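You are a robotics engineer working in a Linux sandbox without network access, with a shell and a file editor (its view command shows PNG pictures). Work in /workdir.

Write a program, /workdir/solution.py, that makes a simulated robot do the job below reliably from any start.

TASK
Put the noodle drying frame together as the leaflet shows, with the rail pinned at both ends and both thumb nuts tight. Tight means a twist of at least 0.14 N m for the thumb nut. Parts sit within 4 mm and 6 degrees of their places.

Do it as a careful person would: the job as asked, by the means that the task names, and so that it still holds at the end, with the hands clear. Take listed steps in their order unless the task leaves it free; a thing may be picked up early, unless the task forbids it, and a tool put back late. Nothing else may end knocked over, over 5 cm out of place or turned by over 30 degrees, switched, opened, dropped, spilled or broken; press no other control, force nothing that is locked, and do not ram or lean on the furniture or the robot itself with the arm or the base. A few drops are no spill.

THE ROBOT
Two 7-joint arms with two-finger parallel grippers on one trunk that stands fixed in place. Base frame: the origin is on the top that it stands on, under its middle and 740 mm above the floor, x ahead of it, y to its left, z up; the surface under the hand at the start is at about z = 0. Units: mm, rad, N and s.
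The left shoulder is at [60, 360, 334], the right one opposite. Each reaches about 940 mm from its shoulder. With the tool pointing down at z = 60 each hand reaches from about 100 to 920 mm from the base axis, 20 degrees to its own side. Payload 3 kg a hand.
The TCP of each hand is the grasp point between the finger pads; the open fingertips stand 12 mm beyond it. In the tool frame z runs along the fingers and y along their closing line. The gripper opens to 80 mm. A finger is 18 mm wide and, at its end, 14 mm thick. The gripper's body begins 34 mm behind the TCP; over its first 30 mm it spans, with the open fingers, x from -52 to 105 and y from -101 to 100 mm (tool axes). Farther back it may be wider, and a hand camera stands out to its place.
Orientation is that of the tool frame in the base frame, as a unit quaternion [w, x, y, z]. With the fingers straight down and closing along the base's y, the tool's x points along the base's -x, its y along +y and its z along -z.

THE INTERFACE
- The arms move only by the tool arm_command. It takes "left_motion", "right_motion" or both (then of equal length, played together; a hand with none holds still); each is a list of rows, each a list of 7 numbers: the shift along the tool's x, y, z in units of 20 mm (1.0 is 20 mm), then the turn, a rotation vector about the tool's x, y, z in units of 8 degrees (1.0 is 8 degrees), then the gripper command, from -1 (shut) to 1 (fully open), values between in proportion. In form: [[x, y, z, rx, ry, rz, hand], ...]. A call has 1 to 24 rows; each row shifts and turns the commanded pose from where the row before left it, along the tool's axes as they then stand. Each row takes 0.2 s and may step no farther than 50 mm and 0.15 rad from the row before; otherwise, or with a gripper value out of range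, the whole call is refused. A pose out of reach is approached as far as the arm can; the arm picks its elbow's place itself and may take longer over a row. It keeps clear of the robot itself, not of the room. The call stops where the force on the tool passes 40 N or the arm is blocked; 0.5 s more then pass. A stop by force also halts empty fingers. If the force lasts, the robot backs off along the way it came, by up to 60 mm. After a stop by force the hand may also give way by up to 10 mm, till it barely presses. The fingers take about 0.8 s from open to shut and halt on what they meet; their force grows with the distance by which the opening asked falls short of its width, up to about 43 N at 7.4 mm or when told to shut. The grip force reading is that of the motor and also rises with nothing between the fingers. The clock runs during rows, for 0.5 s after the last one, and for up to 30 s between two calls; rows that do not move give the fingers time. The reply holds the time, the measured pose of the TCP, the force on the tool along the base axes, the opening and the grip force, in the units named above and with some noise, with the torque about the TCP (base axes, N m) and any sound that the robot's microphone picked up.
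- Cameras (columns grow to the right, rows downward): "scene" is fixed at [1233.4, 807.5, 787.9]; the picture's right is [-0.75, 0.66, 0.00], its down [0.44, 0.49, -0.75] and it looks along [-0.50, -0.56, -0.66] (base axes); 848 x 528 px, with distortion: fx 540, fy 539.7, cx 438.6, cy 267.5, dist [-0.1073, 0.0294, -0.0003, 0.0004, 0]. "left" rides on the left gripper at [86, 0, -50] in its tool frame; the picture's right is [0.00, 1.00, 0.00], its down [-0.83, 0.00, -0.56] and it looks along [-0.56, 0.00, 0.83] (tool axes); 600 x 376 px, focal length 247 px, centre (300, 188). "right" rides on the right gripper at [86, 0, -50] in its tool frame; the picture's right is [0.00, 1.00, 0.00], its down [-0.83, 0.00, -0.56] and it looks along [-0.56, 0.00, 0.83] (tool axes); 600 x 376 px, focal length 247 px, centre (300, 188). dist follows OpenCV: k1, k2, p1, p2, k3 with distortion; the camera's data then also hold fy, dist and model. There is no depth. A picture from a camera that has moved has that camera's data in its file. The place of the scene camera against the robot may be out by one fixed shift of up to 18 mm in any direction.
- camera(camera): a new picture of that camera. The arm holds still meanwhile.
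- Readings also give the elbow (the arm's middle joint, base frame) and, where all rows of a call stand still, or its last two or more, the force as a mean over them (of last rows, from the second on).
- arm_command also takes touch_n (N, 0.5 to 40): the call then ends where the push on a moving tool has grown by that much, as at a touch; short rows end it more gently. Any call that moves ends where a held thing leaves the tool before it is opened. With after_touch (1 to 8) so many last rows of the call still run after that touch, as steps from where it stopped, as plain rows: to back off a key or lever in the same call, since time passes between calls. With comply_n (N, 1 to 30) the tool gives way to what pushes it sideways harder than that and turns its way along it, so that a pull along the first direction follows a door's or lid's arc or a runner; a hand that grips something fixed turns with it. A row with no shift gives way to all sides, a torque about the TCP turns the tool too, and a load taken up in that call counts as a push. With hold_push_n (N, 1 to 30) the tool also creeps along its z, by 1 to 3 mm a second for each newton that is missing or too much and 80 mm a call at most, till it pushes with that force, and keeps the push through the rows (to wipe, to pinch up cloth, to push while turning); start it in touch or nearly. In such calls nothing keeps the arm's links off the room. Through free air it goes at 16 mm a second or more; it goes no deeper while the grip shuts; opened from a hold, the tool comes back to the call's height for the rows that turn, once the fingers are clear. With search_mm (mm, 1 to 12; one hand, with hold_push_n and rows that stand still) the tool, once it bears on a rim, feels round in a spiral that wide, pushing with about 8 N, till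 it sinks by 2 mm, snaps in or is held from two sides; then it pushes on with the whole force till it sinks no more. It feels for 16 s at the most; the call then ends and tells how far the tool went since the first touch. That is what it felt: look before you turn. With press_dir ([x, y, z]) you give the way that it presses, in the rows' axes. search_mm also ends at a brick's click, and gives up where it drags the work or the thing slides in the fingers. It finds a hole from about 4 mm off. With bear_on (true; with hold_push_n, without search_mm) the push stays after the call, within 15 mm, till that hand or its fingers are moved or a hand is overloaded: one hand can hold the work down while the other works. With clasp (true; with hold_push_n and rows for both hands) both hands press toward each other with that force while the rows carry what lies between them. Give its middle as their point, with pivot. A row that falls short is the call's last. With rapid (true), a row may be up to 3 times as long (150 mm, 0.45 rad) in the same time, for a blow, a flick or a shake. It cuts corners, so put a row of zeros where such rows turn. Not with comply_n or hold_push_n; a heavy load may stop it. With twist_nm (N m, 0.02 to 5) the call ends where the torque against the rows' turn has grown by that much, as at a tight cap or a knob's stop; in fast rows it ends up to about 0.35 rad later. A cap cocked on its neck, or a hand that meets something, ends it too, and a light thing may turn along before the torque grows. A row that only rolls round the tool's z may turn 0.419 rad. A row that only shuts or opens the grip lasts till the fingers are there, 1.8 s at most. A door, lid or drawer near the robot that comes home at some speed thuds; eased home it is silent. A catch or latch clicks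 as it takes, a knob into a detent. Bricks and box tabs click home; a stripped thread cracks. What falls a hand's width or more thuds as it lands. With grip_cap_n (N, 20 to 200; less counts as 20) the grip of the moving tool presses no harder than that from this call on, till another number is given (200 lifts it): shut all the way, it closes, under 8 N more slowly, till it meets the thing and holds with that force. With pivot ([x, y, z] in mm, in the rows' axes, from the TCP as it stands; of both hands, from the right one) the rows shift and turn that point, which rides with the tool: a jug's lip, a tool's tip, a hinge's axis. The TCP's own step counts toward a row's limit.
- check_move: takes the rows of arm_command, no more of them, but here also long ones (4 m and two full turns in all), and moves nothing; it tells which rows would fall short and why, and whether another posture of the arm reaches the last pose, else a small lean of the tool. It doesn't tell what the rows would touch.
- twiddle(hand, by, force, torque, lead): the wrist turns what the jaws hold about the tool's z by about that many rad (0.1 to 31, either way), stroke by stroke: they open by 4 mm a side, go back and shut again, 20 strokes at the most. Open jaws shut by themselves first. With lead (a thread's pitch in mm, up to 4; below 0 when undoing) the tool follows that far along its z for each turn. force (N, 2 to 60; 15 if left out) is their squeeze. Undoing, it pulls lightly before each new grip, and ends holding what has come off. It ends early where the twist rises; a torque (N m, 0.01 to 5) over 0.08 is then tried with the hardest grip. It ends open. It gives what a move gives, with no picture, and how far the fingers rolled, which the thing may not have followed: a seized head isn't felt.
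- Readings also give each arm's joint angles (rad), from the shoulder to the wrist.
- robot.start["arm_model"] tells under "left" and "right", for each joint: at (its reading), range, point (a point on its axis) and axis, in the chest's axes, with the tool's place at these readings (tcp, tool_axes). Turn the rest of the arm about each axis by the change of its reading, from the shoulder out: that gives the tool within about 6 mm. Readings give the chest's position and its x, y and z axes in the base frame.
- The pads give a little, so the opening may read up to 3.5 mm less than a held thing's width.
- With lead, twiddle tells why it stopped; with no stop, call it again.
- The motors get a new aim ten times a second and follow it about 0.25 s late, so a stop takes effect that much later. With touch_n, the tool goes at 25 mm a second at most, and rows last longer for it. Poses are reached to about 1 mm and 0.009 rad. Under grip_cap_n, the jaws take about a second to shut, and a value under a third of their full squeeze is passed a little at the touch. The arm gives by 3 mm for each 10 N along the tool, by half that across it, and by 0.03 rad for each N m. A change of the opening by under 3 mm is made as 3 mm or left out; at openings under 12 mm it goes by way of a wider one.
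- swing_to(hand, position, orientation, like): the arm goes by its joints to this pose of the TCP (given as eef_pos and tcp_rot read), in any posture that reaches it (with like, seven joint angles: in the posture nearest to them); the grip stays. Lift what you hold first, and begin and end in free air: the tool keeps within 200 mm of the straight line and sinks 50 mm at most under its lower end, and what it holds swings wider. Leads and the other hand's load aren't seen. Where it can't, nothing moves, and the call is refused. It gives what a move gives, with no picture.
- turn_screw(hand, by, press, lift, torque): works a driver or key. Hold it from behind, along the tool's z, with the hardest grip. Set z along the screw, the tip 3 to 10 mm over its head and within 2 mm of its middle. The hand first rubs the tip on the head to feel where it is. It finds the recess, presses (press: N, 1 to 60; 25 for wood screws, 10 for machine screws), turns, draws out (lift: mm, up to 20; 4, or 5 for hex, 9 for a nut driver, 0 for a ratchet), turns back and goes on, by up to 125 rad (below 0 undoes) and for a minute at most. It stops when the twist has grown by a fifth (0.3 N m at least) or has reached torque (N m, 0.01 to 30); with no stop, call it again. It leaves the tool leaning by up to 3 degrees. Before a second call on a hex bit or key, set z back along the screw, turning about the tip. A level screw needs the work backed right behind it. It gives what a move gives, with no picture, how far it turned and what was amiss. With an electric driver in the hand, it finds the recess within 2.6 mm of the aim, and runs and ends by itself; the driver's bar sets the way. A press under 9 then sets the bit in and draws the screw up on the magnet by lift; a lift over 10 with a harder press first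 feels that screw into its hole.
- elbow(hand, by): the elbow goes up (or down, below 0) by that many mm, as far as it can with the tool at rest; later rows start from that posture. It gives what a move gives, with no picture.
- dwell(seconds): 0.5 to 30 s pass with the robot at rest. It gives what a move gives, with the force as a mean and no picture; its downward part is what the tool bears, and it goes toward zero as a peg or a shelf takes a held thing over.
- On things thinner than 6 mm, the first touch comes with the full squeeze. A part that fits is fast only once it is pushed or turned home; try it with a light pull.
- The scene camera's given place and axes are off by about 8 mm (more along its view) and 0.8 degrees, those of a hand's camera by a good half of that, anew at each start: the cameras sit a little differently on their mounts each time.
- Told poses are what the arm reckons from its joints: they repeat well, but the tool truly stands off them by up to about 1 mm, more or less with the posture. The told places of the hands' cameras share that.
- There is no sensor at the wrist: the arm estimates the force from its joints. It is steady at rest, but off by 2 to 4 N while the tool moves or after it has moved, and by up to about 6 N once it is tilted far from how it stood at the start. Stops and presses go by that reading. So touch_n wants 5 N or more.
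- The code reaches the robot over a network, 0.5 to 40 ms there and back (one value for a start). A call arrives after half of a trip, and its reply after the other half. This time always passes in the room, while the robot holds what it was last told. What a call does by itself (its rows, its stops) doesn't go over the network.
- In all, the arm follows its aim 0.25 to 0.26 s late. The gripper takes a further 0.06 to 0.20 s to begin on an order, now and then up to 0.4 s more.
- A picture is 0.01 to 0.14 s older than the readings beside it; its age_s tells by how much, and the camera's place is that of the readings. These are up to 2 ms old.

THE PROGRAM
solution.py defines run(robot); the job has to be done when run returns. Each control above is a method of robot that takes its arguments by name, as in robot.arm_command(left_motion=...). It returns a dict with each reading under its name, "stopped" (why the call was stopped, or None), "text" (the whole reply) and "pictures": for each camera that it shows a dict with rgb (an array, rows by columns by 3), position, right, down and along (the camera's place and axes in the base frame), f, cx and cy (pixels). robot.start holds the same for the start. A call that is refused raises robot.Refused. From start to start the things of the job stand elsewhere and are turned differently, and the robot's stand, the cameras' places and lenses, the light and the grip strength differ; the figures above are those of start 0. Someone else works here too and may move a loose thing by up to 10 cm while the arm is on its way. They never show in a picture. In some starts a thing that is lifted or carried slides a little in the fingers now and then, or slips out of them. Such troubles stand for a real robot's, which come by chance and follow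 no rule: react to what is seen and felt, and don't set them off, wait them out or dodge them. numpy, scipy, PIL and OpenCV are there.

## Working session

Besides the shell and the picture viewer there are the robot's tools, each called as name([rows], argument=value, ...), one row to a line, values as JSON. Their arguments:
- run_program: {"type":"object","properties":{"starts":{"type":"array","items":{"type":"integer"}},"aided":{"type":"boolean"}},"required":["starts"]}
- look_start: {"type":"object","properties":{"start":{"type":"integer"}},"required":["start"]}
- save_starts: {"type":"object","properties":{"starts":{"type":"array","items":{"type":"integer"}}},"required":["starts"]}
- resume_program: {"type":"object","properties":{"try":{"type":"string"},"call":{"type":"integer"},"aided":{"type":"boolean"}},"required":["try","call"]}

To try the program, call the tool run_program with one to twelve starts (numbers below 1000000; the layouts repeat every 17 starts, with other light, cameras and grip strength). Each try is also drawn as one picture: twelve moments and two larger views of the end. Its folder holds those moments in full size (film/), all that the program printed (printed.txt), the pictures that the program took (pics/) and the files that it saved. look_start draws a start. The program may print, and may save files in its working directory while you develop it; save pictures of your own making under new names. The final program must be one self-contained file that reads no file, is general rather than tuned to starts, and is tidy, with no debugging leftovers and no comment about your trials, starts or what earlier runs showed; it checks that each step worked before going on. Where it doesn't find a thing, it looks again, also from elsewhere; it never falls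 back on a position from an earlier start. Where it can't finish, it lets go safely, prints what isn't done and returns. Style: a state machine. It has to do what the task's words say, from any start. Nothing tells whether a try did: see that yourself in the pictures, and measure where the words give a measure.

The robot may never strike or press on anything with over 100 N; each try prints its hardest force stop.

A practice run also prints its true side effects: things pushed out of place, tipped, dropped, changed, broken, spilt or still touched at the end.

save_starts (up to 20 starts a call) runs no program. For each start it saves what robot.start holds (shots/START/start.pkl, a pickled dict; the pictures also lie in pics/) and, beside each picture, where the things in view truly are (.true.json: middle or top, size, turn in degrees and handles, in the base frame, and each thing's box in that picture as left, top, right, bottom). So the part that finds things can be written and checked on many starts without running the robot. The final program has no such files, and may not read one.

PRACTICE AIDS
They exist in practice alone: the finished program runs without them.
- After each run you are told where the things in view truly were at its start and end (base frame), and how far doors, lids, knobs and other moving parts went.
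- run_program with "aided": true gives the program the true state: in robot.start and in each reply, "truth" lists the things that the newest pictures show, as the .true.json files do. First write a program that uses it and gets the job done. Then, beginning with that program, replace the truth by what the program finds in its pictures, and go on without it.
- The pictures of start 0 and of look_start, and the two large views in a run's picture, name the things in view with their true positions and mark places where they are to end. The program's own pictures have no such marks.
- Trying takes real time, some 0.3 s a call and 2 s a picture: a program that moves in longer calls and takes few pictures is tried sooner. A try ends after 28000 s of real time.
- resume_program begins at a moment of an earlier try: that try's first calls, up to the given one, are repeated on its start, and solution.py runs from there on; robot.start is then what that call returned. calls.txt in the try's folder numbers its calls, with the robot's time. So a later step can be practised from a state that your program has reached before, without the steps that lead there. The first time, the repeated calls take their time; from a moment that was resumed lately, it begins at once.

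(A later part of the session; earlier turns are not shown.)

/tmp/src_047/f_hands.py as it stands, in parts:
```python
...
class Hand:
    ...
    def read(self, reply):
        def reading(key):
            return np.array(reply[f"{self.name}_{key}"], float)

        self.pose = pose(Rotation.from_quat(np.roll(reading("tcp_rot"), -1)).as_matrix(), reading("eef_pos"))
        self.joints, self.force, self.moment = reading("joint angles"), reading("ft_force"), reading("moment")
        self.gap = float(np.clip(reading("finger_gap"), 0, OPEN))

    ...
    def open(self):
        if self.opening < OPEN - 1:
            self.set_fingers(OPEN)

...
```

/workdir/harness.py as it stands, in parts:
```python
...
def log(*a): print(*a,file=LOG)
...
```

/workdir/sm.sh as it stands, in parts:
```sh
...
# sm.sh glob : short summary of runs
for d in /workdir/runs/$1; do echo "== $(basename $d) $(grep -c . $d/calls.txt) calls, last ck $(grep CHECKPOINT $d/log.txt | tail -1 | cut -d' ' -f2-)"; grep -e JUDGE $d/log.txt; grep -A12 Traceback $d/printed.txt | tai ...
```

run_program(starts=[150,151,152,153,154,155,156,157,158,159,160,161], aided=true)

```text
start 150: the program ran to its end; ended at 1554 s after 832 calls; force stops 0; side effects: none; picture: runs/047_start150/film.png
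truly, at the start (base frame, mm): frame plank middle [582.0, 142.0, 14.0], turned 92.0 degrees; frame upright middle [734.0, 365.0, 8.0], turned -7.0 degrees; notched arm middle [568.0, 539.0, 11.0], turned 92.0 degrees; locking pin middle [885.0, 132.0, 24.0], turned -113.0 degrees; frame upright middle [658.0, 458.0, 8.0], turned 0.0 degrees; notched arm middle [617.0, 662.0, 11.0], turned 99.0 degrees; locking pin middle [751.0, 210.0, 24.0], turned -61.0 degrees; frame rail middle [687.0, 142.0, 10.0], turned 90.0 degrees; drying rod middle [706.0, -294.0, 16.0], turned -175.0 degrees; drying rod middle [702.0, -255.0, 16.0], turned -175.0 degrees; drying rod middle [698.0, -211.0, 16.0], turned -175.0 degrees; drying rod middle [694.0, -169.0, 16.0], turned -175.0 degrees; drying rod middle [690.0, -127.0, 16.0], turned -175.0 degrees; drying rod middle [686.0, -85.0, 16.0], turned -175.0 degrees; thumb nut middle [776.0, 14.0, 8.0], turned 101.0 degrees; thumb nut middle [849.0, 68.0, 8.0], turned -87.0 degrees
truly, at the end (base frame, mm): frame plank middle [583.0, 143.0, 14.0], turned 93.0 degrees; frame upright middle [578.0, 257.0, 118.0], turned -87.0 degrees; notched arm middle [578.0, 257.0, 209.0], turned 92.0 degrees; locking pin middle [590.0, 8.0, 101.0], turned 14.0 degrees; frame upright middle [588.0, 27.0, 118.0], turned -88.0 degrees; notched arm middle [588.0, 27.0, 209.0], turned 93.0 degrees; locking pin middle [578.0, 275.0, 101.0], turned -52.0 degrees; frame rail middle [583.0, 141.0, 97.0], turned 93.0 degrees; drying rod middle [615.0, 144.0, 217.0], turned 92.0 degrees; drying rod middle [552.0, 141.0, 217.0], turned -88.0 degrees; drying rod middle [645.0, 144.0, 217.0], turned 92.0 degrees; drying rod middle [522.0, 140.0, 217.0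], turned -88.0 degrees; drying rod middle [674.0, 147.0, 217.0], turned 92.0 degrees; drying rod middle [491.0, 137.0, 217.0], turned 92.0 degrees; thumb nut middle [588.0, 27.0, 228.0], turned 125.0 degrees; thumb nut middle [578.0, 257.0, 228.0], turned 70.0 degrees
Trouble: the upright has slipped out of the fingers.
Trouble: the arm has slipped out of the fingers.
Trouble: the nut has slipped out of the fingers.
Trouble: the rod has slipped out of the fingers.
Trouble: the rod has slipped out of the fingers.
The frame is together.

start 151: the program ran to its end; ended at 967 s after 704 calls; force stops 0; side effects: none; picture: runs/047_start151/film.png
truly, at the start (base frame, mm): frame plank middle [567.0, 77.0, 14.0], turned 83.0 degrees; frame upright middle [690.0, 277.0, 8.0], turned 5.0 degrees; notched arm middle [714.0, 439.0, 11.0], turned 88.0 degrees; locking pin middle [801.0, 123.0, 26.0], turned 63.0 degrees; frame upright middle [742.0, 365.0, 8.0], turned 5.0 degrees; notched arm middle [754.0, 504.0, 11.0], turned 99.0 degrees; locking pin middle [832.0, 279.0, 24.0], turned -2.0 degrees; frame rail middle [724.0, 66.0, 10.0], turned 90.0 degrees; drying rod middle [694.0, -350.0, 16.0], turned 177.0 degrees; drying rod middle [696.0, -310.0, 16.0], turned 177.0 degrees; drying rod middle [698.0, -266.0, 16.0], turned 177.0 degrees; drying rod middle [701.0, -224.0, 16.0], turned 177.0 degrees; drying rod middle [703.0, -182.0, 16.0], turned 177.0 degrees; drying rod middle [706.0, -140.0, 16.0], turned 177.0 degrees; thumb nut middle [827.0, -57.0, 8.0], turned -59.0 degrees; thumb nut middle [773.0, -54.0, 8.0], turned -119.0 degrees
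truly, at the end (base frame, mm): frame plank middle [567.0, 77.0, 14.0], turned 82.0 degrees; frame upright middle [551.0, -37.0, 118.0], turned -97.0 degrees; notched arm middle [714.0, 439.0, 11.0], turned 88.0 degrees; locking pin middle [801.0, 123.0, 26.0], turned 63.0 degrees; frame upright middle [596.0, 120.0, 36.0], turned 100.0 degrees; notched arm middle [754.0, 504.0, 11.0], turned 99.0 degrees; locking pin middle [832.0, 279.0, 24.0], turned -2.0 degrees; frame rail middle [724.0, 66.0, 10.0], turned 90.0 degrees; drying rod middle [553.0, -454.0, 6.0], turned 180.0 degrees; drying rod middle [696.0, -309.0, 16.0], turned 177.0 degrees; drying rod middle [698.0, -265.0, 16.0], turned 177.0 degrees; drying rod middle [701.0, -223.0, 16.0], turned 177.0 degrees; drying rod middle [703.0, -182.0, 16.0], turned 177.0 degrees; drying rod middle [706.0, -140.0, 16.0], turned 177.0 degrees; thumb nut middle [827.0, -57.0, 8.0], turned -59.0 degrees; thumb nut middle [689.0, -364.0, 12.0], turned 178.0 degrees
Trouble: the nut has slipped out of the fingers.
Trouble: the upright has slipped out of the fingers.
Trouble: the upright has slipped out of the fingers.
Trouble: no upright can be taken to its place.
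Trouble: no upright can be taken to its place.
Trouble: no upright can be taken to its place.
Trouble: no upright can be taken to its place.
Trouble: no upright can be taken to its place.
Trouble: no upright can be taken to its place.
Trouble: no upright can be taken to its place.
Not done: upright, rail, pin, pin, arm, arm, nut, nut, rod, rod, rod, rod, rod, rod

start 152: the program ran to its end; ended at 1591 s after 1244 calls; force stops 0; side effects: none; picture: runs/047_start152/film.png
truly, at the start (base frame, mm): frame plank middle [597.0, 170.0, 14.0], turned 77.0 degrees; frame upright middle [739.0, 376.0, 8.0], turned 6.0 degrees; notched arm middle [730.0, 539.0, 11.0], turned 92.0 degrees; locking pin middle [787.0, 90.0, 24.0], turned -112.0 degrees; frame upright middle [675.0, 454.0, 8.0], turned 5.0 degrees; notched arm middle [742.0, 645.0, 11.0], turned 120.0 degrees; locking pin middle [803.0, 301.0, 24.0], turned 145.0 degrees; frame rail middle [750.0, 150.0, 10.0], turned 90.0 degrees; drying rod middle [649.0, -326.0, 16.0], turned 178.0 degrees; drying rod middle [650.0, -286.0, 16.0], turned 178.0 degrees; drying rod middle [652.0, -242.0, 16.0], turned 178.0 degrees; drying rod middle [653.0, -200.0, 16.0], turned 178.0 degrees; drying rod middle [655.0, -158.0, 16.0], turned 178.0 degrees; drying rod middle [656.0, -116.0, 16.0], turned 178.0 degrees; thumb nut middle [723.0, -43.0, 8.0], turned -82.0 degrees; thumb nut middle [836.0, 60.0, 8.0], turned 5.0 degrees
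truly, at the end (base frame, mm): frame plank middle [598.0, 170.0, 14.0], turned 77.0 degrees; frame upright middle [739.0, 376.0, 8.0], turned 6.0 degrees; notched arm middle [730.0, 539.0, 11.0], turned 92.0 degrees; locking pin middle [787.0, 90.0, 24.0], turned -112.0 degrees; frame upright middle [572.0, 58.0, 118.0], turned -102.0 degrees; notched arm middle [742.0, 645.0, 11.0], turned 120.0 degrees; locking pin middle [803.0, 301.0, 24.0], turned 145.0 degrees; frame rail middle [750.0, 150.0, 10.0], turned 90.0 degrees; drying rod middle [649.0, -326.0, 16.0], turned 178.0 degrees; drying rod middle [650.0, -286.0, 16.0], turned 178.0 degrees; drying rod middle [652.0, -242.0, 16.0], turned 178.0 degrees; drying rod middle [653.0, -200.0, 16.0], turned 178.0 degrees; drying rod middle [655.0, -158.0, 16.0], turned 178.0 degrees; drying rod middle [656.0, -116.0, 16.0], turned 178.0 degrees; thumb nut middle [552.0, -58.0, 8.0], turned -76.0 degrees; thumb nut middle [832.0, 212.0, 40.0], turned 17.0 degrees
Trouble: the nut has slipped out of the fingers.
Trouble: something has been moved.
Trouble: something has been moved.
Trouble: something has been moved.
Trouble: something has been moved.
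Trouble: something has been moved.
Trouble: something has been moved.
Trouble: something has been moved.
Trouble: something has been moved.
Trouble: something has been moved.
Trouble: something has been moved.
Trouble: something has been moved.
Trouble: something has been moved.
Not done: upright, rail, pin, pin, arm, arm, nut, nut, rod, rod, rod, rod, rod, rod

start 153: the program ran to its end; ended at 1039 s after 722 calls; force stops 0; side effects: nr rail on the floor; nr rail was dropped, not set down; picture: runs/047_start153/film.png
truly, at the start (base frame, mm): frame plank middle [641.0, 121.0, 14.0], turned 84.0 degrees; frame upright middle [718.0, 329.0, 8.0], turned 1.0 degrees; notched arm middle [669.0, 643.0, 11.0], turned 90.0 degrees; locking pin middle [787.0, 139.0, 9.0], turned -140.0 degrees; frame upright middle [710.0, 417.0, 8.0], turned 14.0 degrees; notched arm middle [657.0, 548.0, 11.0], turned 70.0 degrees; locking pin middle [833.0, 271.0, 24.0], turned -141.0 degrees; frame rail middle [750.0, 127.0, 10.0], turned 87.0 degrees; drying rod middle [611.0, -346.0, 16.0], turned 167.0 degrees; drying rod middle [620.0, -307.0, 16.0], turned 167.0 degrees; drying rod middle [631.0, -264.0, 16.0], turned 167.0 degrees; drying rod middle [640.0, -223.0, 16.0], turned 167.0 degrees; drying rod middle [650.0, -182.0, 16.0], turned 167.0 degrees; drying rod middle [659.0, -141.0, 16.0], turned 167.0 degrees; thumb nut middle [870.0, 23.0, 8.0], turned 16.0 degrees; thumb nut middle [838.0, 87.0, 8.0], turned 0.0 degrees
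truly, at the end (base frame, mm): frame plank middle [642.0, 121.0, 14.0], turned 84.0 degrees; frame upright middle [655.0, 235.0, 118.0], turned -96.0 degrees; notched arm middle [669.0, 643.0, 11.0], turned 90.0 degrees; locking pin middle [477.0, -61.0, 9.0], turned -90.0 degrees; frame upright middle [629.0, 7.0, 118.0], turned -96.0 degrees; notched arm middle [657.0, 548.0, 11.0], turned 70.0 degrees; locking pin middle [833.0, 271.0, 24.0], turned -141.0 degrees; frame rail middle [1219.0, 19.0, -730.0], turned -139.0 degrees; drying rod middle [611.0, -346.0, 16.0], turned 167.0 degrees; drying rod middle [620.0, -307.0, 16.0], turned 167.0 degrees; drying rod middle [631.0, -264.0, 16.0], turned 167.0 degrees; drying rod middle [640.0, -223.0, 16.0], turned 167.0 degrees; drying rod middle [650.0, -182.0, 16.0], turned 167.0 degrees; drying rod middle [659.0, -141.0, 16.0], turned 167.0 degrees; thumb nut middle [516.0, 374.0, 8.0], turned 133.0 degrees; thumb nut middle [516.0, 482.0, 8.0], turned 150.0 degrees
Trouble: the nut has slipped out of the fingers.
Trouble: the rail does not lie where it was thought to.
Trouble: the rail has slipped out of the fingers.
Trouble: the rail cannot be brought to its place as it is held.
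Trouble: the rail has slipped out of the fingers.
Trouble: no rail can be taken to its place.
Trouble: no rail can be taken to its place.
Trouble: no rail can be taken to its place.
Trouble: no rail can be taken to its place.
Trouble: no rail can be taken to its place.
Trouble: no rail can be taken to its place.
Not done: rail, pin, pin, arm, arm, nut, nut, rod, rod, rod, rod, rod, rod

start 154: the program ran to its end; ended at 1320 s after 787 calls; force stops 0; side effects: none; picture: runs/047_start154/film.png
truly, at the start (base frame, mm): frame plank middle [630.0, 128.0, 14.0], turned 84.0 degrees; frame upright middle [630.0, 364.0, 8.0], turned -6.0 degrees; notched arm middle [683.0, 531.0, 11.0], turned 98.0 degrees; locking pin middle [844.0, 123.0, 24.0], turned -23.0 degrees; frame upright middle [736.0, 450.0, 8.0], turned 1.0 degrees; notched arm middle [718.0, 643.0, 11.0], turned -103.0 degrees; locking pin middle [831.0, 294.0, 24.0], turned -75.0 degrees; frame rail middle [751.0, 101.0, 10.0], turned 87.0 degrees; drying rod middle [587.0, -319.0, 16.0], turned 179.0 degrees; drying rod middle [588.0, -279.0, 16.0], turned 179.0 degrees; drying rod middle [589.0, -235.0, 16.0], turned 179.0 degrees; drying rod middle [590.0, -193.0, 16.0], turned 179.0 degrees; drying rod middle [591.0, -151.0, 16.0], turned 179.0 degrees; drying rod middle [592.0, -109.0, 16.0], turned 179.0 degrees; thumb nut middle [836.0, -82.0, 8.0], turned 78.0 degrees; thumb nut middle [801.0, 71.0, 8.0], turned -14.0 degrees
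truly, at the end (base frame, mm): frame plank middle [631.0, 128.0, 14.0], turned 84.0 degrees; frame upright middle [592.0, 127.0, 36.0], turned -8.0 degrees; notched arm middle [683.0, 531.0, 11.0], turned 98.0 degrees; locking pin middle [480.0, 157.0, 24.0], turned 53.0 degrees; frame upright middle [619.0, 13.0, 118.0], turned -96.0 degrees; notched arm middle [718.0, 643.0, 11.0], turned -103.0 degrees; locking pin middle [831.0, 294.0, 24.0], turned -75.0 degrees; frame rail middle [751.0, 101.0, 10.0], turned 87.0 degrees; drying rod middle [587.0, -319.0, 16.0], turned 179.0 degrees; drying rod middle [588.0, -279.0, 16.0], turned 179.0 degrees; drying rod middle [589.0, -235.0, 16.0], turned 179.0 degrees; drying rod middle [590.0, -193.0, 16.0], turned 179.0 degrees; drying rod middle [591.0, -151.0, 16.0], turned 179.0 degrees; drying rod middle [592.0, -109.0, 16.0], turned 179.0 degrees; thumb nut middle [589.0, -383.0, 8.0], turned -27.0 degrees; thumb nut middle [516.0, 445.0, 8.0], turned 76.0 degrees
Trouble: the upright has slipped out of the fingers.
Trouble: the upright has slipped out of the fingers.
Trouble: no upright can be taken to its place.
Trouble: no upright can be taken to its place.
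Trouble: no upright can be taken to its place.
Trouble: no upright can be taken to its place.
Trouble: no upright can be taken to its place.
Trouble: no upright can be taken to its place.
Trouble: no upright can be taken to its place.
Trouble: no upright can be taken to its place.
Not done: upright, rail, pin, pin, arm, arm, nut, nut, rod, rod, rod, rod, rod, rod

start 155: the program ran to its end; ended at 1288 s after 956 calls; force stops 0; side effects: nr pin1 on the floor; picture: runs/047_start155/film.png
truly, at the start (base frame, mm): frame plank middle [645.0, 156.0, 14.0], turned 82.0 degrees; frame upright middle [691.0, 377.0, 8.0], turned 0.0 degrees; notched arm middle [739.0, 521.0, 11.0], turned -87.0 degrees; locking pin middle [817.0, 202.0, 26.0], turned 90.0 degrees; frame upright middle [690.0, 448.0, 8.0], turned 3.0 degrees; notched arm middle [617.0, 631.0, 11.0], turned 87.0 degrees; locking pin middle [850.0, 311.0, 24.0], turned 171.0 degrees; frame rail middle [762.0, 149.0, 10.0], turned 87.0 degrees; drying rod middle [691.0, -308.0, 16.0], turned 175.0 degrees; drying rod middle [694.0, -268.0, 16.0], turned 175.0 degrees; drying rod middle [699.0, -224.0, 16.0], turned 175.0 degrees; drying rod middle [703.0, -183.0, 16.0], turned 175.0 degrees; drying rod middle [707.0, -141.0, 16.0], turned 175.0 degrees; drying rod middle [711.0, -99.0, 16.0], turned 175.0 degrees; thumb nut middle [747.0, -43.0, 8.0], turned -110.0 degrees; thumb nut middle [833.0, 67.0, 8.0], turned -143.0 degrees
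truly, at the end (base frame, mm): frame plank middle [646.0, 156.0, 14.0], turned 82.0 degrees; frame upright middle [661.0, 270.0, 118.0], turned -97.0 degrees; notched arm middle [739.0, 521.0, 11.0], turned -87.0 degrees; frame upright middle [631.0, 42.0, 118.0], turned -98.0 degrees; notched arm middle [617.0, 631.0, 11.0], turned 87.0 degrees; locking pin middle [734.0, 217.0, 9.0], turned -15.0 degrees; frame rail middle [645.0, 156.0, 97.0], turned 83.0 degrees; drying rod middle [691.0, -308.0, 16.0], turned 175.0 degrees; drying rod middle [694.0, -268.0, 16.0], turned 175.0 degrees; drying rod middle [699.0, -224.0, 16.0], turned 175.0 degrees; drying rod middle [703.0, -183.0, 16.0], turned 175.0 degrees; drying rod middle [707.0, -141.0, 16.0], turned 175.0 degrees; drying rod middle [711.0, -99.0, 16.0], turned 175.0 degrees; thumb nut middle [588.0, -418.0, 8.0], turned -140.0 degrees; thumb nut middle [441.0, -133.0, 12.0], turned -136.0 degrees
Trouble: the nut has slipped out of the fingers.
Trouble: the pin has slipped out of the fingers.
Trouble: the pin has slipped out of the fingers.
Trouble: no pin can be taken to its place.
Trouble: no pin can be taken to its place.
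Trouble: no pin can be taken to its place.
Trouble: no pin can be taken to its place.
Trouble: no pin can be taken to its place.
Trouble: no pin can be taken to its place.
Trouble: no pin can be taken to its place.
Not done: pin, pin, arm, arm, nut, nut, rod, rod, rod, rod, rod, rod

start 156: the program ran to its end; ended at 1340 s after 671 calls; force stops 0; side effects: none; picture: runs/047_start156/film.png
truly, at the start (base frame, mm): frame plank middle [563.0, 115.0, 14.0], turned -94.0 degrees; frame upright middle [735.0, 324.0, 8.0], turned 4.0 degrees; notched arm middle [648.0, 491.0, 11.0], turned 81.0 degrees; locking pin middle [811.0, 72.0, 24.0], turned -95.0 degrees; frame upright middle [705.0, 407.0, 8.0], turned -1.0 degrees; notched arm middle [736.0, 644.0, 11.0], turned -25.0 degrees; locking pin middle [807.0, 256.0, 24.0], turned 110.0 degrees; frame rail middle [729.0, 111.0, 10.0], turned -94.0 degrees; drying rod middle [635.0, -354.0, 16.0], turned 167.0 degrees; drying rod middle [643.0, -315.0, 16.0], turned 167.0 degrees; drying rod middle [653.0, -272.0, 16.0], turned 167.0 degrees; drying rod middle [662.0, -231.0, 16.0], turned 167.0 degrees; drying rod middle [671.0, -190.0, 16.0], turned 167.0 degrees; drying rod middle [681.0, -149.0, 16.0], turned 167.0 degrees; thumb nut middle [814.0, -42.0, 8.0], turned 158.0 degrees; thumb nut middle [830.0, 15.0, 8.0], turned -40.0 degrees
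truly, at the end (base frame, mm): frame plank middle [563.0, 115.0, 14.0], turned -94.0 degrees; frame upright middle [555.0, 1.0, 118.0], turned -95.0 degrees; notched arm middle [572.0, 231.0, 209.0], turned 86.0 degrees; locking pin middle [553.0, -20.0, 101.0], turned 41.0 degrees; frame upright middle [572.0, 230.0, 118.0], turned -94.0 degrees; notched arm middle [555.0, 0.0, 209.0], turned -95.0 degrees; frame rail middle [563.0, 113.0, 97.0], turned -94.0 degrees; drying rod middle [635.0, -354.0, 16.0], turned 167.0 degrees; drying rod middle [643.0, -315.0, 16.0], turned 167.0 degrees; drying rod middle [653.0, -272.0, 16.0], turned 167.0 degrees; drying rod middle [662.0, -231.0, 16.0], turned 167.0 degrees; drying rod middle [671.0, -190.0, 16.0], turned 167.0 degrees; drying rod middle [681.0, -149.0, 16.0], turned 167.0 degrees; thumb nut middle [555.0, 1.0, 228.0], turned 33.0 degrees; thumb nut middle [684.0, 383.0, 12.0], turned 70.0 degrees
Trouble: the nut has slipped out of the fingers.
Trouble: the nut has slipped out of the fingers.
Trouble: the arm has slipped out of the fingers.
Trouble: the fingers missed the nut.
Trouble: the fingers missed the nut.
Trouble: no nut can be taken to its place.
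Trouble: the fingers missed the nut.
Trouble: no nut can be taken to its place.
Trouble: the fingers missed the nut.
Trouble: no nut can be taken to its place.
Trouble: the fingers missed the nut.
Trouble: no nut can be taken to its place.
Not done: nut, rod, rod, rod, rod, rod, rod

start 157: the program ran to its end; ended at 1408 s after 1065 calls; force stops 0; side effects: nr pin1 on the floor; picture: runs/047_start157/film.png
truly, at the start (base frame, mm): frame plank middle [385.0, -127.0, 14.0], turned -84.0 degrees; frame upright middle [439.0, 116.0, 8.0], turned 13.0 degrees; notched arm middle [420.0, 272.0, 11.0], turned 90.0 degrees; locking pin middle [519.0, 45.0, 24.0], turned -21.0 degrees; frame upright middle [447.0, 207.0, 8.0], turned 6.0 degrees; notched arm middle [288.0, 415.0, 11.0], turned 105.0 degrees; locking pin middle [598.0, 114.0, 24.0], turned -104.0 degrees; frame rail middle [502.0, -160.0, 10.0], turned 90.0 degrees; drying rod middle [425.0, -568.0, 16.0], turned -179.0 degrees; drying rod middle [424.0, -529.0, 16.0], turned -179.0 degrees; drying rod middle [423.0, -485.0, 16.0], turned -179.0 degrees; drying rod middle [422.0, -443.0, 16.0], turned -179.0 degrees; drying rod middle [421.0, -401.0, 16.0], turned -179.0 degrees; drying rod middle [420.0, -359.0, 16.0], turned -179.0 degrees; thumb nut middle [583.0, -216.0, 8.0], turned 2.0 degrees; thumb nut middle [584.0, -148.0, 8.0], turned -72.0 degrees
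truly, at the end (base frame, mm): frame plank middle [384.0, -126.0, 14.0], turned -84.0 degrees; frame upright middle [395.0, -240.0, 118.0], turned -84.0 degrees; notched arm middle [420.0, 272.0, 11.0], turned 90.0 degrees; frame upright middle [373.0, -11.0, 118.0], turned -84.0 degrees; notched arm middle [478.0, 447.0, 11.0], turned 45.0 degrees; frame rail middle [385.0, -126.0, 97.0], turned -84.0 degrees; drying rod middle [425.0, -568.0, 16.0], turned -179.0 degrees; drying rod middle [424.0, -529.0, 16.0], turned -179.0 degrees; drying rod middle [423.0, -485.0, 16.0], turned -179.0 degrees; drying rod middle [422.0, -443.0, 16.0], turned -179.0 degrees; drying rod middle [421.0, -401.0, 16.0], turned -179.0 degrees; drying rod middle [420.0, -359.0, 16.0], turned -179.0 degrees; thumb nut middle [553.0, -669.0, 8.0], turned -59.0 degrees; thumb nut middle [409.0, -670.0, 8.0], turned -147.0 degrees
Trouble: the pin has slipped out of the fingers.
Trouble: the pin has slipped out of the fingers.
Trouble: no pin can be taken to its place.
Trouble: no pin can be taken to its place.
Trouble: no pin can be taken to its place.
Trouble: no pin can be taken to its place.
Trouble: no pin can be taken to its place.
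Trouble: no pin can be taken to its place.
Trouble: no pin can be taken to its place.
Trouble: no pin can be taken to its place.
Trouble: no pin can be taken to its place.
Not done: pin, arm, arm, nut, nut, rod, rod, rod, rod, rod, rod

start 158: the program ran to its end; ended at 1905 s after 1057 calls; force stops 0; side effects: nr arm2 was dropped, not set down; nr arm1 was dropped, not set down; picture: runs/047_start158/film.png
truly, at the start (base frame, mm): frame plank middle [591.0, 135.0, 14.0], turned 104.0 degrees; frame upright middle [687.0, 360.0, 8.0], turned 9.0 degrees; notched arm middle [843.0, 459.0, 11.0], turned -176.0 degrees; locking pin middle [777.0, 270.0, 24.0], turned 166.0 degrees; frame upright middle [660.0, 474.0, 8.0], turned 0.0 degrees; notched arm middle [631.0, 707.0, 11.0], turned -165.0 degrees; locking pin middle [879.0, 316.0, 24.0], turned -168.0 degrees; frame rail middle [726.0, 143.0, 10.0], turned 87.0 degrees; drying rod middle [646.0, -307.0, 16.0], turned 169.0 degrees; drying rod middle [654.0, -268.0, 16.0], turned 169.0 degrees; drying rod middle [662.0, -225.0, 16.0], turned 169.0 degrees; drying rod middle [671.0, -183.0, 16.0], turned 169.0 degrees; drying rod middle [679.0, -142.0, 16.0], turned 169.0 degrees; drying rod middle [687.0, -101.0, 16.0], turned 169.0 degrees; thumb nut middle [778.0, 138.0, 8.0], turned -87.0 degrees; thumb nut middle [803.0, 59.0, 8.0], turned 100.0 degrees
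truly, at the end (base frame, mm): frame plank middle [592.0, 136.0, 14.0], turned 104.0 degrees; frame upright middle [563.0, 248.0, 118.0], turned -75.0 degrees; notched arm middle [621.0, 24.0, 209.0], turned 104.0 degrees; locking pin middle [558.0, 266.0, 101.0], turned -132.0 degrees; frame upright middle [620.0, 24.0, 118.0], turned -76.0 degrees; notched arm middle [563.0, 248.0, 209.0], turned 104.0 degrees; locking pin middle [626.0, 6.0, 101.0], turned 47.0 degrees; frame rail middle [592.0, 136.0, 97.0], turned 104.0 degrees; drying rod middle [623.0, 144.0, 217.0], turned -76.0 degrees; drying rod middle [561.0, 129.0, 217.0], turned 104.0 degrees; drying rod middle [652.0, 152.0, 217.0], turned -76.0 degrees; drying rod middle [532.0, 121.0, 217.0], turned 104.0 degrees; drying rod middle [502.0, 114.0, 217.0], turned -76.0 degrees; drying rod middle [765.0, -37.0, 6.0], turned 172.0 degrees; thumb nut middle [563.0, 248.0, 228.0], turned -96.0 degrees; thumb nut middle [620.0, 24.0, 228.0], turned 107.0 degrees
Trouble: the nut has slipped out of the fingers.
Trouble: something has been moved.
Trouble: the pin has slipped out of the fingers.
Trouble: the pin has slipped out of the fingers.
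Trouble: the arm has slipped out of the fingers.
Trouble: the arm has slipped out of the fingers.
Trouble: the arm has slipped out of the fingers.
Trouble: the arm has slipped out of the fingers.
Trouble: the rod has slipped out of the fingers.
Trouble: the rod has slipped out of the fingers.
Trouble: no rod can be taken to its place.
Trouble: no rod can be taken to its place.
Trouble: no rod can be taken to its place.
Trouble: no rod can be taken to its place.
Trouble: no rod can be taken to its place.
Trouble: no rod can be taken to its place.
Trouble: no rod can be taken to its place.
Trouble: no rod can be taken to its place.
Trouble: no rod can be taken to its place.
Not done: rod

start 159: the program ran to its end; ended at 1825 s after 988 calls; force stops 0; side effects: none; picture: runs/047_start159/film.png
truly, at the start (base frame, mm): frame plank middle [643.0, 164.0, 14.0], turned 97.0 degrees; frame upright middle [672.0, 366.0, 8.0], turned 5.0 degrees; notched arm middle [682.0, 545.0, 11.0], turned 95.0 degrees; locking pin middle [860.0, 127.0, 24.0], turned 61.0 degrees; frame upright middle [703.0, 453.0, 8.0], turned -3.0 degrees; notched arm middle [523.0, 675.0, 11.0], turned -136.0 degrees; locking pin middle [813.0, 303.0, 24.0], turned 20.0 degrees; frame rail middle [755.0, 142.0, 10.0], turned 89.0 degrees; drying rod middle [657.0, -324.0, 16.0], turned 178.0 degrees; drying rod middle [659.0, -284.0, 16.0], turned 178.0 degrees; drying rod middle [661.0, -240.0, 16.0], turned 178.0 degrees; drying rod middle [663.0, -198.0, 16.0], turned 178.0 degrees; drying rod middle [665.0, -156.0, 16.0], turned 178.0 degrees; drying rod middle [666.0, -114.0, 16.0], turned 178.0 degrees; thumb nut middle [822.0, -23.0, 8.0], turned 51.0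 degrees; thumb nut middle [806.0, 98.0, 8.0], turned 103.0 degrees
truly, at the end (base frame, mm): frame plank middle [643.0, 165.0, 14.0], turned 97.0 degrees; frame upright middle [658.0, 51.0, 118.0], turned -83.0 degrees; notched arm middle [658.0, 50.0, 209.0], turned 97.0 degrees; locking pin middle [660.0, 31.0, 101.0], turned 126.0 degrees; frame upright middle [628.0, 279.0, 118.0], turned -83.0 degrees; notched arm middle [628.0, 279.0, 209.0], turned 97.0 degrees; frame rail middle [643.0, 164.0, 97.0], turned 98.0 degrees; drying rod middle [611.0, 161.0, 217.0], turned -83.0 degrees; drying rod middle [552.0, 151.0, 217.0], turned 97.0 degrees; drying rod middle [675.0, 168.0, 217.0], turned -83.0 degrees; drying rod middle [582.0, 157.0, 217.0], turned -83.0 degrees; drying rod middle [734.0, 177.0, 217.0], turned -83.0 degrees; drying rod middle [705.0, 172.0, 217.0], turned -83.0 degrees; thumb nut middle [628.0, 279.0, 228.0], turned -76.0 degrees; thumb nut middle [658.0, 51.0, 228.0], turned 155.0 degrees
Trouble: the nut has slipped out of the fingers.
Trouble: the nut has slipped out of the fingers.
Trouble: the nut has slipped out of the fingers.
Trouble: the pin has slipped out of the fingers.
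Trouble: the arm has slipped out of the fingers.
Trouble: the rod has slipped out of the fingers.
Trouble: the rod has slipped out of the fingers.
The frame is together.

start 160: the program ran to its end; ended at 1274 s after 702 calls; force stops 0; side effects: none; picture: runs/047_start160/film.png
truly, at the start (base frame, mm): frame plank middle [642.0, 236.0, 14.0], turned 95.0 degrees; frame upright middle [706.0, 456.0, 8.0], turned 8.0 degrees; notched arm middle [563.0, 627.0, 11.0], turned -87.0 degrees; locking pin middle [834.0, 284.0, 26.0], turned 88.0 degrees; frame upright middle [663.0, 536.0, 8.0], turned -1.0 degrees; notched arm middle [743.0, 758.0, 11.0], turned -51.0 degrees; locking pin middle [850.0, 431.0, 24.0], turned -169.0 degrees; frame rail middle [743.0, 231.0, 10.0], turned 89.0 degrees; drying rod middle [660.0, -216.0, 16.0], turned 164.0 degrees; drying rod middle [671.0, -178.0, 16.0], turned 164.0 degrees; drying rod middle [684.0, -136.0, 16.0], turned 164.0 degrees; drying rod middle [696.0, -95.0, 16.0], turned 164.0 degrees; drying rod middle [708.0, -55.0, 16.0], turned 164.0 degrees; drying rod middle [720.0, -15.0, 16.0], turned 164.0 degrees; thumb nut middle [790.0, 115.0, 8.0], turned 39.0 degrees; thumb nut middle [833.0, 179.0, 8.0], turned -165.0 degrees
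truly, at the end (base frame, mm): frame plank middle [642.0, 236.0, 14.0], turned 95.0 degrees; frame upright middle [599.0, 553.0, 8.0], turned 0.0 degrees; notched arm middle [563.0, 627.0, 11.0], turned -87.0 degrees; locking pin middle [834.0, 284.0, 26.0], turned 88.0 degrees; frame upright middle [606.0, 266.0, 36.0], turned 134.0 degrees; notched arm middle [743.0, 758.0, 11.0], turned -51.0 degrees; locking pin middle [850.0, 431.0, 24.0], turned -169.0 degrees; frame rail middle [518.0, -274.0, 10.0], turned 0.0 degrees; drying rod middle [660.0, -216.0, 16.0], turned 164.0 degrees; drying rod middle [671.0, -178.0, 16.0], turned 164.0 degrees; drying rod middle [684.0, -136.0, 16.0], turned 164.0 degrees; drying rod middle [696.0, -95.0, 16.0], turned 164.0 degrees; drying rod middle [708.0, -55.0, 16.0], turned 164.0 degrees; drying rod middle [720.0, -15.0, 16.0], turned 164.0 degrees; thumb nut middle [553.0, 769.0, 8.0], turned 107.0 degrees; thumb nut middle [373.0, 733.0, 8.0], turned -67.0 degrees
Trouble: the upright has slipped out of the fingers.
Trouble: the upright has slipped out of the fingers.
Trouble: the upright has slipped out of the fingers.
Trouble: the upright has slipped out of the fingers.
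Trouble: the upright has slipped out of the fingers.
Trouble: the upright does not get to its place.
Trouble: the upright has slipped out of the fingers.
Trouble: the upright has slipped out of the fingers.
Trouble: the upright does not get to its place.
Not done: upright, upright, rail, pin, pin, arm, arm, nut, nut, rod, rod, rod, rod, rod, rod

start 161: the program ran to its end; ended at 1532 s after 848 calls; force stops 0; side effects: none; picture: runs/047_start161/film.png
truly, at the start (base frame, mm): frame plank middle [623.0, 222.0, 14.0], turned 98.0 degrees; frame upright middle [690.0, 470.0, 8.0], turned 3.0 degrees; notched arm middle [649.0, 626.0, 11.0], turned 88.0 degrees; locking pin middle [832.0, 237.0, 24.0], turned 133.0 degrees; frame upright middle [711.0, 539.0, 8.0], turned 3.0 degrees; notched arm middle [619.0, 743.0, 11.0], turned -86.0 degrees; locking pin middle [858.0, 438.0, 24.0], turned 147.0 degrees; frame rail middle [745.0, 251.0, 10.0], turned 92.0 degrees; drying rod middle [714.0, -210.0, 16.0], turned -167.0 degrees; drying rod middle [705.0, -171.0, 16.0], turned -167.0 degrees; drying rod middle [696.0, -128.0, 16.0], turned -167.0 degrees; drying rod middle [686.0, -87.0, 16.0], turned -167.0 degrees; drying rod middle [677.0, -46.0, 16.0], turned -167.0 degrees; drying rod middle [668.0, -5.0, 16.0], turned -167.0 degrees; thumb nut middle [820.0, 77.0, 8.0], turned -46.0 degrees; thumb nut middle [860.0, 169.0, 8.0], turned -103.0 degrees
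truly, at the end (base frame, mm): frame plank middle [625.0, 224.0, 14.0], turned 98.0 degrees; frame upright middle [640.0, 109.0, 118.0], turned -82.0 degrees; notched arm middle [640.0, 110.0, 209.0], turned 98.0 degrees; locking pin middle [643.0, 93.0, 101.0], turned -52.0 degrees; frame upright middle [610.0, 338.0, 118.0], turned -82.0 degrees; notched arm middle [610.0, 338.0, 209.0], turned -82.0 degrees; locking pin middle [607.0, 359.0, 101.0], turned 110.0 degrees; frame rail middle [625.0, 225.0, 97.0], turned 98.0 degrees; drying rod middle [593.0, 220.0, 217.0], turned -83.0 degrees; drying rod middle [564.0, 216.0, 217.0], turned -82.0 degrees; drying rod middle [686.0, 234.0, 217.0], turned -82.0 degrees; drying rod middle [717.0, 236.0, 217.0], turned -82.0 degrees; drying rod middle [656.0, 228.0, 217.0], turned -82.0 degrees; drying rod middle [534.0, 213.0, 217.0], turned -82.0 degrees; thumb nut middle [640.0, 109.0, 228.0], turned 40.0 degrees; thumb nut middle [610.0, 338.0, 228.0], turned 171.0 degrees
Trouble: the nut has slipped out of the fingers.
Trouble: the rod has slipped out of the fingers.
Trouble: the rod has slipped out of the fingers.
Trouble: the rod has slipped out of the fingers.
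The frame is together.
```

```bash
cd /workdir; for s in 151 152 153 154 155 156 157 158 160; do echo "== $s"; grep -E "^DROP|^TROUBLE|^PLAN|^SEEK|^GONE|CHECKPOINT s" runs/047_start$s/log.txt | sed -E 's/([0-9]+\.[0-9])[0-9]+/\1/g; s/ +/ /g; s/^SEEK ([^ ]+ [^ ]+) \[\([^)]*\), /SEEK \1 [/' | cut -c1-150 | awk '{k=$1 $2 $3 $4; if($1=="TROUBLE" && seen[$0]++>0) next; if($1=="SEEK" && n++>5) next; print}' | tail -14; done
```

```text
== 151
PLAN upright left 0.2 [831.1 367.7 8.0] [ -8.8 0. 55. 147.4 -0. 103.2] False cpu 92.2
DROP upright [631. 246.1 199.8]
SEEK 657.8 253.1 [('nut', [690.8, -354.8, 12.4, 70.0, 68.8, -70.0], 0.8)] ['upright']
SEEK 527.8 123.1 [('nut', [690.8, -354.8, 12.4, 70.0, 68.8, -70.0], 0.8)] ['upright']
SEEK 527.8 383.1 [('nut', [690.8, -354.8, 12.4, 70.0, 68.8, -70.0], 0.8)] ['upright']
SEEK 750 170 [('nut', [690.8, -354.8, 12.4, 70.0, 68.8, -70.0], 0.8)] ['upright']
CHECKPOINT s03 call 271 cpu 111.0
TROUBLE no upright can be taken to its place
CHECKPOINT s04 call 343 cpu 124.7
CHECKPOINT s05 call 416 cpu 140.6
CHECKPOINT s06 call 488 cpu 155.8
CHECKPOINT s07 call 557 cpu 171.7
CHECKPOINT s08 call 628 cpu 187.8
CHECKPOINT s09 call 697 cpu 204.4
== 152
PLAN upright left 0.1 [828.1 378.7 8.4] [ -8.4 -0. 54.9 -147.3 -0.0 -103.3] False cpu 321.3
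GONE block [825.1 217.5 0.0 -0. 0. 89.5]
CHECKPOINT s10 call 962 cpu 343.7
PLAN upright left 0.1 [828.1 378.8 8.6 ] [ -8.3 -0. 54.9 -147.3 -0.0 -103.3] False cpu 343.8
GONE block [825.3 217.3 0.0 -0. -0. 89.6]
CHECKPOINT s11 call 1054 cpu 363.9
PLAN upright left 0.2 [828.2 378.5 8.6] [ -8.3 -0. 54.9 -147.3 -0.0 -103.3] False cpu 364.1
GONE block [825.7 216.5 0.0 -0. 0. 89.4]
CHECKPOINT s12 call 1143 cpu 385.2
PLAN upright left 0.1 [828.2 378.0 8.7] [ -8.3 -0. 54.9 -147.3 -0.0 -103.3] False cpu 385.4
GONE block [825.3 217.3 0.0 -0. 0. 89.5]
CHECKPOINT s13 call 1229 cpu 406.1
PLAN upright left 0.1 [828.3 378.6 8.6] [ -8.3 -0. 54.9 -147.3 -0.0 -103.3] False cpu 406.3
GONE block [825.2 217.4 0.0 -0. 0. 89.4]
== 153
CHECKPOINT s03 call 253 cpu 169.3
PLAN rail right 1.6 [731.5 48.3 10.0] [-140. -0. -6.8 31.2 0. 177.2] False cpu 169.5
TROUBLE the rail cannot be brought to its place as it is held
DROP rail [ 813.8 -214.6 156. ]
SEEK 883.2 -100.7 [('nut', [516.0, 374.0, 0.0, 0.0, 0.0, 0.0], 0.9)] ['rail']
SEEK 753.2 -230.7 [('nut', [516.0, 374.0, 0.0, 0.0, 0.0, 0.0], 0.9)] ['rail']
SEEK 753.2 29.2 [('nut', [516.0, 374.0, 0.0, 0.0, 0.0, 0.0], 0.9)] ['rail']
CHECKPOINT s04 call 354 cpu 194.3
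TROUBLE no rail can be taken to its place
CHECKPOINT s05 call 430 cpu 211.7
CHECKPOINT s06 call 499 cpu 230.6
CHECKPOINT s07 call 575 cpu 248.2
CHECKPOINT s08 call 647 cpu 265.2
CHECKPOINT s09 call 715 cpu 281.7
== 154
DROP upright [646.1 251.7 199.3]
SEEK 644.0 255.6 [('nut', [588.0, -382.0, 0.0, 0.0, 0.0, 0.0], 0.9)] ['upright']
SEEK 514.0 125.6 [('nut', [588.0, -382.0, 0.0, 0.0, 0.0, 0.0], 0.9)] ['upright']
SEEK 514.0 385.6 [('nut', [588.0, -382.0, 0.0, 0.0, 0.0, 0.0], 0.9)] ['upright']
SEEK 750 170 [('nut', [588.0, -382.0, 0.0, 0.0, 0.0, 0.0], 0.9)] ['upright']
CHECKPOINT s02 call 266 cpu 201.3
TROUBLE no upright can be taken to its place
CHECKPOINT s03 call 342 cpu 232.0
CHECKPOINT s04 call 413 cpu 274.8
CHECKPOINT s05 call 487 cpu 316.9
CHECKPOINT s06 call 560 cpu 344.8
CHECKPOINT s07 call 635 cpu 390.7
CHECKPOINT s08 call 709 cpu 415.3
CHECKPOINT s09 call 780 cpu 454.9
== 155
SEEK 565.7 -84.2 [('nut', [449.6, -135.6, 12.4, -100.8, 41.7, 100.8], 0.9)] ['pin']
SEEK 565.7 175.7 [('nut', [449.6, -135.6, 12.4, -100.8, 41.7, 100.8], 0.9)] ['pin']
SEEK 750 170 [('nut', [449.6, -135.6, 12.4, -100.8, 41.7, 100.8], 0.9)] ['pin']
CHECKPOINT s03 call 397 cpu 154.2
PLAN pin left 0.3 [850.8 311.9 29. ] [ -2.9 7.9 17.7 108.6 -76.0 62.7] False cpu 159.3
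DROP pin [767.1 312.4 152.4]
CHECKPOINT s04 call 502 cpu 179.7
TROUBLE no pin can be taken to its place
CHECKPOINT s05 call 578 cpu 198.0
CHECKPOINT s06 call 652 cpu 215.8
CHECKPOINT s07 call 729 cpu 232.5
CHECKPOINT s08 call 803 cpu 249.1
CHECKPOINT s09 call 875 cpu 264.6
CHECKPOINT s10 call 949 cpu 280.3
== 156
SEEK 716.4 492.7 [('arm', [724.5, 504.5, 19.2, -4.4, 14.7, 123.3], 0.9)] []
CHECKPOINT s03 call 360 cpu 163.8
PLAN arm left 0.3 [724.5 504.5 19.2] [ -0.6 -46.3 14.9 119.1 117.6 0.0] [624. 626. 0.] cpu 167.2
PLAN arm left 0.2 [624. 626. 0.] [ 0. 0. 15. 127.2 127.2 0. ] False cpu 171.6
PLAN arm left 0.1 [647.5 491.6 0. ] [ 0. 0. 15. 127.2 127.2 -0. ] False cpu 173.4
PLAN nut right 31.5 [814.4 -42.0 -0. ] [ -2.6 -1.5 18.8 -161.1 -43.1 -43.1] False cpu 195.9
PLAN nut left 3.9 [752.0 130.6 16. ] [ -0. -0. -1.1 -8.7 -23.9 -39.3] [629.4 415.4 16.0] cpu 221.3
TROUBLE the fingers missed the nut
PLAN nut left 1.5 [752.8 130.3 16.0] [-0. -0. 0. -0. 0. 50.] [696. 374. 16.] cpu 298.0
PLAN nut left 2.2 [696. 374. 16.] [ -2. 3.4 -2.8 23.5 40.7 -56.7] [701.4 379.4 16.0] cpu 312.1
TROUBLE no nut can be taken to its place
PLAN nut left 2.9 [691.3 378.0 15.9] [ -0. 4. -2.8 35.1 35.1 -84.9] [701.4 379.4 16.0] cpu 382.9
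PLAN nut left 2.7 [689.5 382.3 15.8] [ -1.3 3.7 -2.8 27.4 39.1 -66.1] [701.4 379.4 16.0] cpu 439.9
PLAN nut left 2.7 [684.6 388.0 15.7] [ -1.3 3.7 -2.8 27.4 39.1 -66.1] [688.2 374. 16.0] cpu 512.5
== 157
SEEK 750 170 [('pin', [481.6, 128.7, 9.0, 106.9, 34.3, -106.9], 0.9)] ['pin']
SEEK 600 -170 [('pin', [481.6, 128.7, 9.0, 106.9, 34.3, -106.9], 0.9)] ['pin']
CHECKPOINT s02 call 432 cpu 159.5
PLAN pin left 4.0 [481.6 128.7 9. ] [ -7.3 -0. 15. -137.8 -0. -115.7 ] False cpu 162.8
CHECKPOINT s03 call 521 cpu 176.7
TROUBLE no pin can be taken to its place
CHECKPOINT s04 call 587 cpu 190.1
CHECKPOINT s05 call 653 cpu 203.8
CHECKPOINT s06 call 721 cpu 216.8
CHECKPOINT s07 call 787 cpu 228.7
CHECKPOINT s08 call 854 cpu 240.7
CHECKPOINT s09 call 923 cpu 252.5
CHECKPOINT s10 call 988 cpu 264.7
CHECKPOINT s11 call 1058 cpu 276.2
== 158
PLAN nut left 0.0 [495.1 577.7 -0. ] [ -0. 0. 16. 169.1 61.5 0. ] False cpu 350.4
PLAN rod left 0.7 [ 670.0 -184.2 16.0] [ 0. -0. 9.4 0. -165. -0. ] False cpu 365.5
DROP rod [672.4 -97.9 259.7]
TROUBLE the rod has slipped out of the fingers
CHECKPOINT s10 call 773 cpu 378.7
PLAN rod right 0.7 [ 661.7 -225.4 16.0] [ -0. -0. 9.4 -178.4 -0. 23.4] False cpu 384.7
PLAN rod right 0.1 [ 644.8 -307.9 16.0] [ 0. 0. 7.5 180. -0. -0. ] False cpu 390.3
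PLAN rod right 0.2 [ 652.7 -268.8 16.0] [ -0. 0. 7.5 -0. 180. -0. ] False cpu 393.9
PLAN rod right 2.7 [ 671.4 -100.1 30.0] [ -60. -0. 9.4 -178.4 0. -23.5] False cpu 396.1
PLAN rod right 1.9 [ 678.6 -142.9 16.0] [ 0. 0. 7.5 180. -0. -0.0] False cpu 405.2
PLAN rod right 1.6 [ 687.3 -101.6 16.0] [ 0. 0. 10.3 173.8 0. 46.5] False cpu 407.8
DROP rod [735.4 -97.2 351.7]
CHECKPOINT s11 call 929 cpu 414.2
TROUBLE no rod can be taken to its place
== 160
CHECKPOINT s03 call 263 cpu 228.9
PLAN upright left 0.8 [768.0 370.4 15.5] [ -7.1 -1.3 56.3 -142.4 -13.6 -98.5] False cpu 251.6
DROP upright [656.9 358.4 199.9]
CHECKPOINT s04 call 364 cpu 353.1
PLAN upright left 0.7 [616.0 287.0 58.6] [ -8.0 -0.4 52.9 -131.9 -3.5 -119.2] False cpu 373.3
DROP upright [668.5 277. 108.8]
CHECKPOINT s05 call 460 cpu 430.6
PLAN upright left 1.0 [780.6 271.6 15.3] [ -5.8 0.1 56.5 141.4 -2.2 109.4] False cpu 447.1
TROUBLE the upright does not get to its place
GONE nut [372.3 736.0 0. -0. 0. -0. ]
CHECKPOINT s06 call 572 cpu 488.0
PLAN upright left 0.1 [710.5 554.5 8. ] [ -8.8 -0. 55. -147.4 -0. -103.2] False cpu 504.7
CHECKPOINT s07 call 665 cpu 545.4
PLAN upright left 0.1 [710.8 557.0 8.0] [ -8.8 -0. 55. -147.4 -0. -103.2] False cpu 561.8
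```

```bash
cd /workdir && cat > vs.py <<'E'
# vs.py RUN_DIR SEEKINDEX : names of views taken before each SEEK line
import sys,re
L=open(sys.argv[1]+'/log.txt').read().split('\n'); names=[]; k=0
for l in L:
    if l.startswith('   = '): names.append(l[5:])
    if l.startswith('DROP'): print(l)
    if l.startswith('SEEK'):
        if k<int(sys.argv[2]): print(k,names[-3:],re.sub(r'(\.\d)\d+',r'\1',l)[:20],l[-30:])
        k+=1
E
for s in 151 154 160 152 158; do echo == $s; python3 vs.py runs/047_start$s 400 | grep -A2 DROP | grep -v '^--' | tail -9; done
```

```text
== 151
DROP nut [ 680.  -351.5   62.7]
0 ['v017r', 'v018r', 'v019s'] SEEK 665.8 -346.6 [( 0.02, 68.8, -70.02], 0.86)] []
DROP upright [776.  365.7  72.6]
1 ['v039l', 'v040l', 'v041s'] SEEK 827.0 380.5 [(' .68, 1.31, -126.68], 0.95)] []
DROP upright [631.  246.1 199.8]
2 ['v048l', 'v049l', 'v050s'] SEEK 657.8 253.1 [(' 8, -70.02], 0.86)] ['upright']
3 ['v051l', 'v052l', 'v053s'] SEEK 527.8 123.1 [(' 8, -70.02], 0.86)] ['upright']
== 154
DROP upright [646.1 251.7 199.3]
2 ['v051l', 'v052l', 'v053s'] SEEK 644.0 255.6 [('  0.0, 0.0], 0.98)] ['upright']
3 ['v054l', 'v055l', 'v056s'] SEEK 514.0 125.6 [('  0.0, 0.0], 0.98)] ['upright']
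== 160
DROP upright [650. 408. 200.]
2 ['v050l', 'v051l', 'v052s'] SEEK 767.6 369.1 [(' 4, -110.4], 0.91)] ['upright']
3 ['v053l', 'v054l', 'v055s'] SEEK 637.6 239.1 [(' 4, -110.4], 0.91)] ['upright']
DROP upright [656.9 358.4 199.9]
12 ['v086l', 'v087l', 'v088s'] SEEK 667.5 375.3 [('  0.0, 0.0], 0.99)] ['upright']
13 ['v089l', 'v090l', 'v091s'] SEEK 537.5 245.3 [(' 5, -10.42], 0.73)] ['upright']
DROP upright [668.5 277.  108.8]
22 ['v121l', 'v122l', 'v123s'] SEEK 625.5 297.7 [(' 4, 138.88], 0.89)] ['upright']
23 ['v124l', 'v125l', 'v126s'] SEEK 495.5 167.7 [(' 4, 138.88], 0.89)] ['upright']
== 152
DROP nut [831.8 210.9  83.7]
0 ['v022l', 'v023l', 'v024s'] SEEK 830.3 198.1 [(' 0.0, 0.0, 0.0], 0.99)] ['nut']
1 ['v025l', 'v026l', 'v027s'] SEEK 700.3 68.1 [('p 0.0, 0.0, 0.0], 0.99)] ['nut']
== 158
6 ['v152l', 'v153l', 'v154s'] SEEK 710.3 190.6 [('  9.41, 7.0, 131.94], 0.89)] []
DROP arm [551.1 291.7 263.7]
7 ['v167l', 'v168l', 'v169s'] SEEK 554.1 305.2 [(' 0.06, -82.34, -0.0], 0.98)] []
DROP arm [583.5 421.1 177.7]
8 ['v179l', 'v180l', 'v181s'] SEEK 549.9 356.9 [(' -0.0, -0.0, 159.63], 0.93)] []
DROP rod [672.4 -97.9 259.7]
9 ['v234r', 'v235r', 'v236s'] SEEK 660.7 -105.3 [(  -0.02, 0.02, 15.58], 0.9)] []
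DROP rod [735.4 -97.2 351.7]
10 ['v273r', 'v274r', 'v275s'] SEEK 750.5 -101.7 [(  0.0, -0.0, 172.35], 0.96)] []
```

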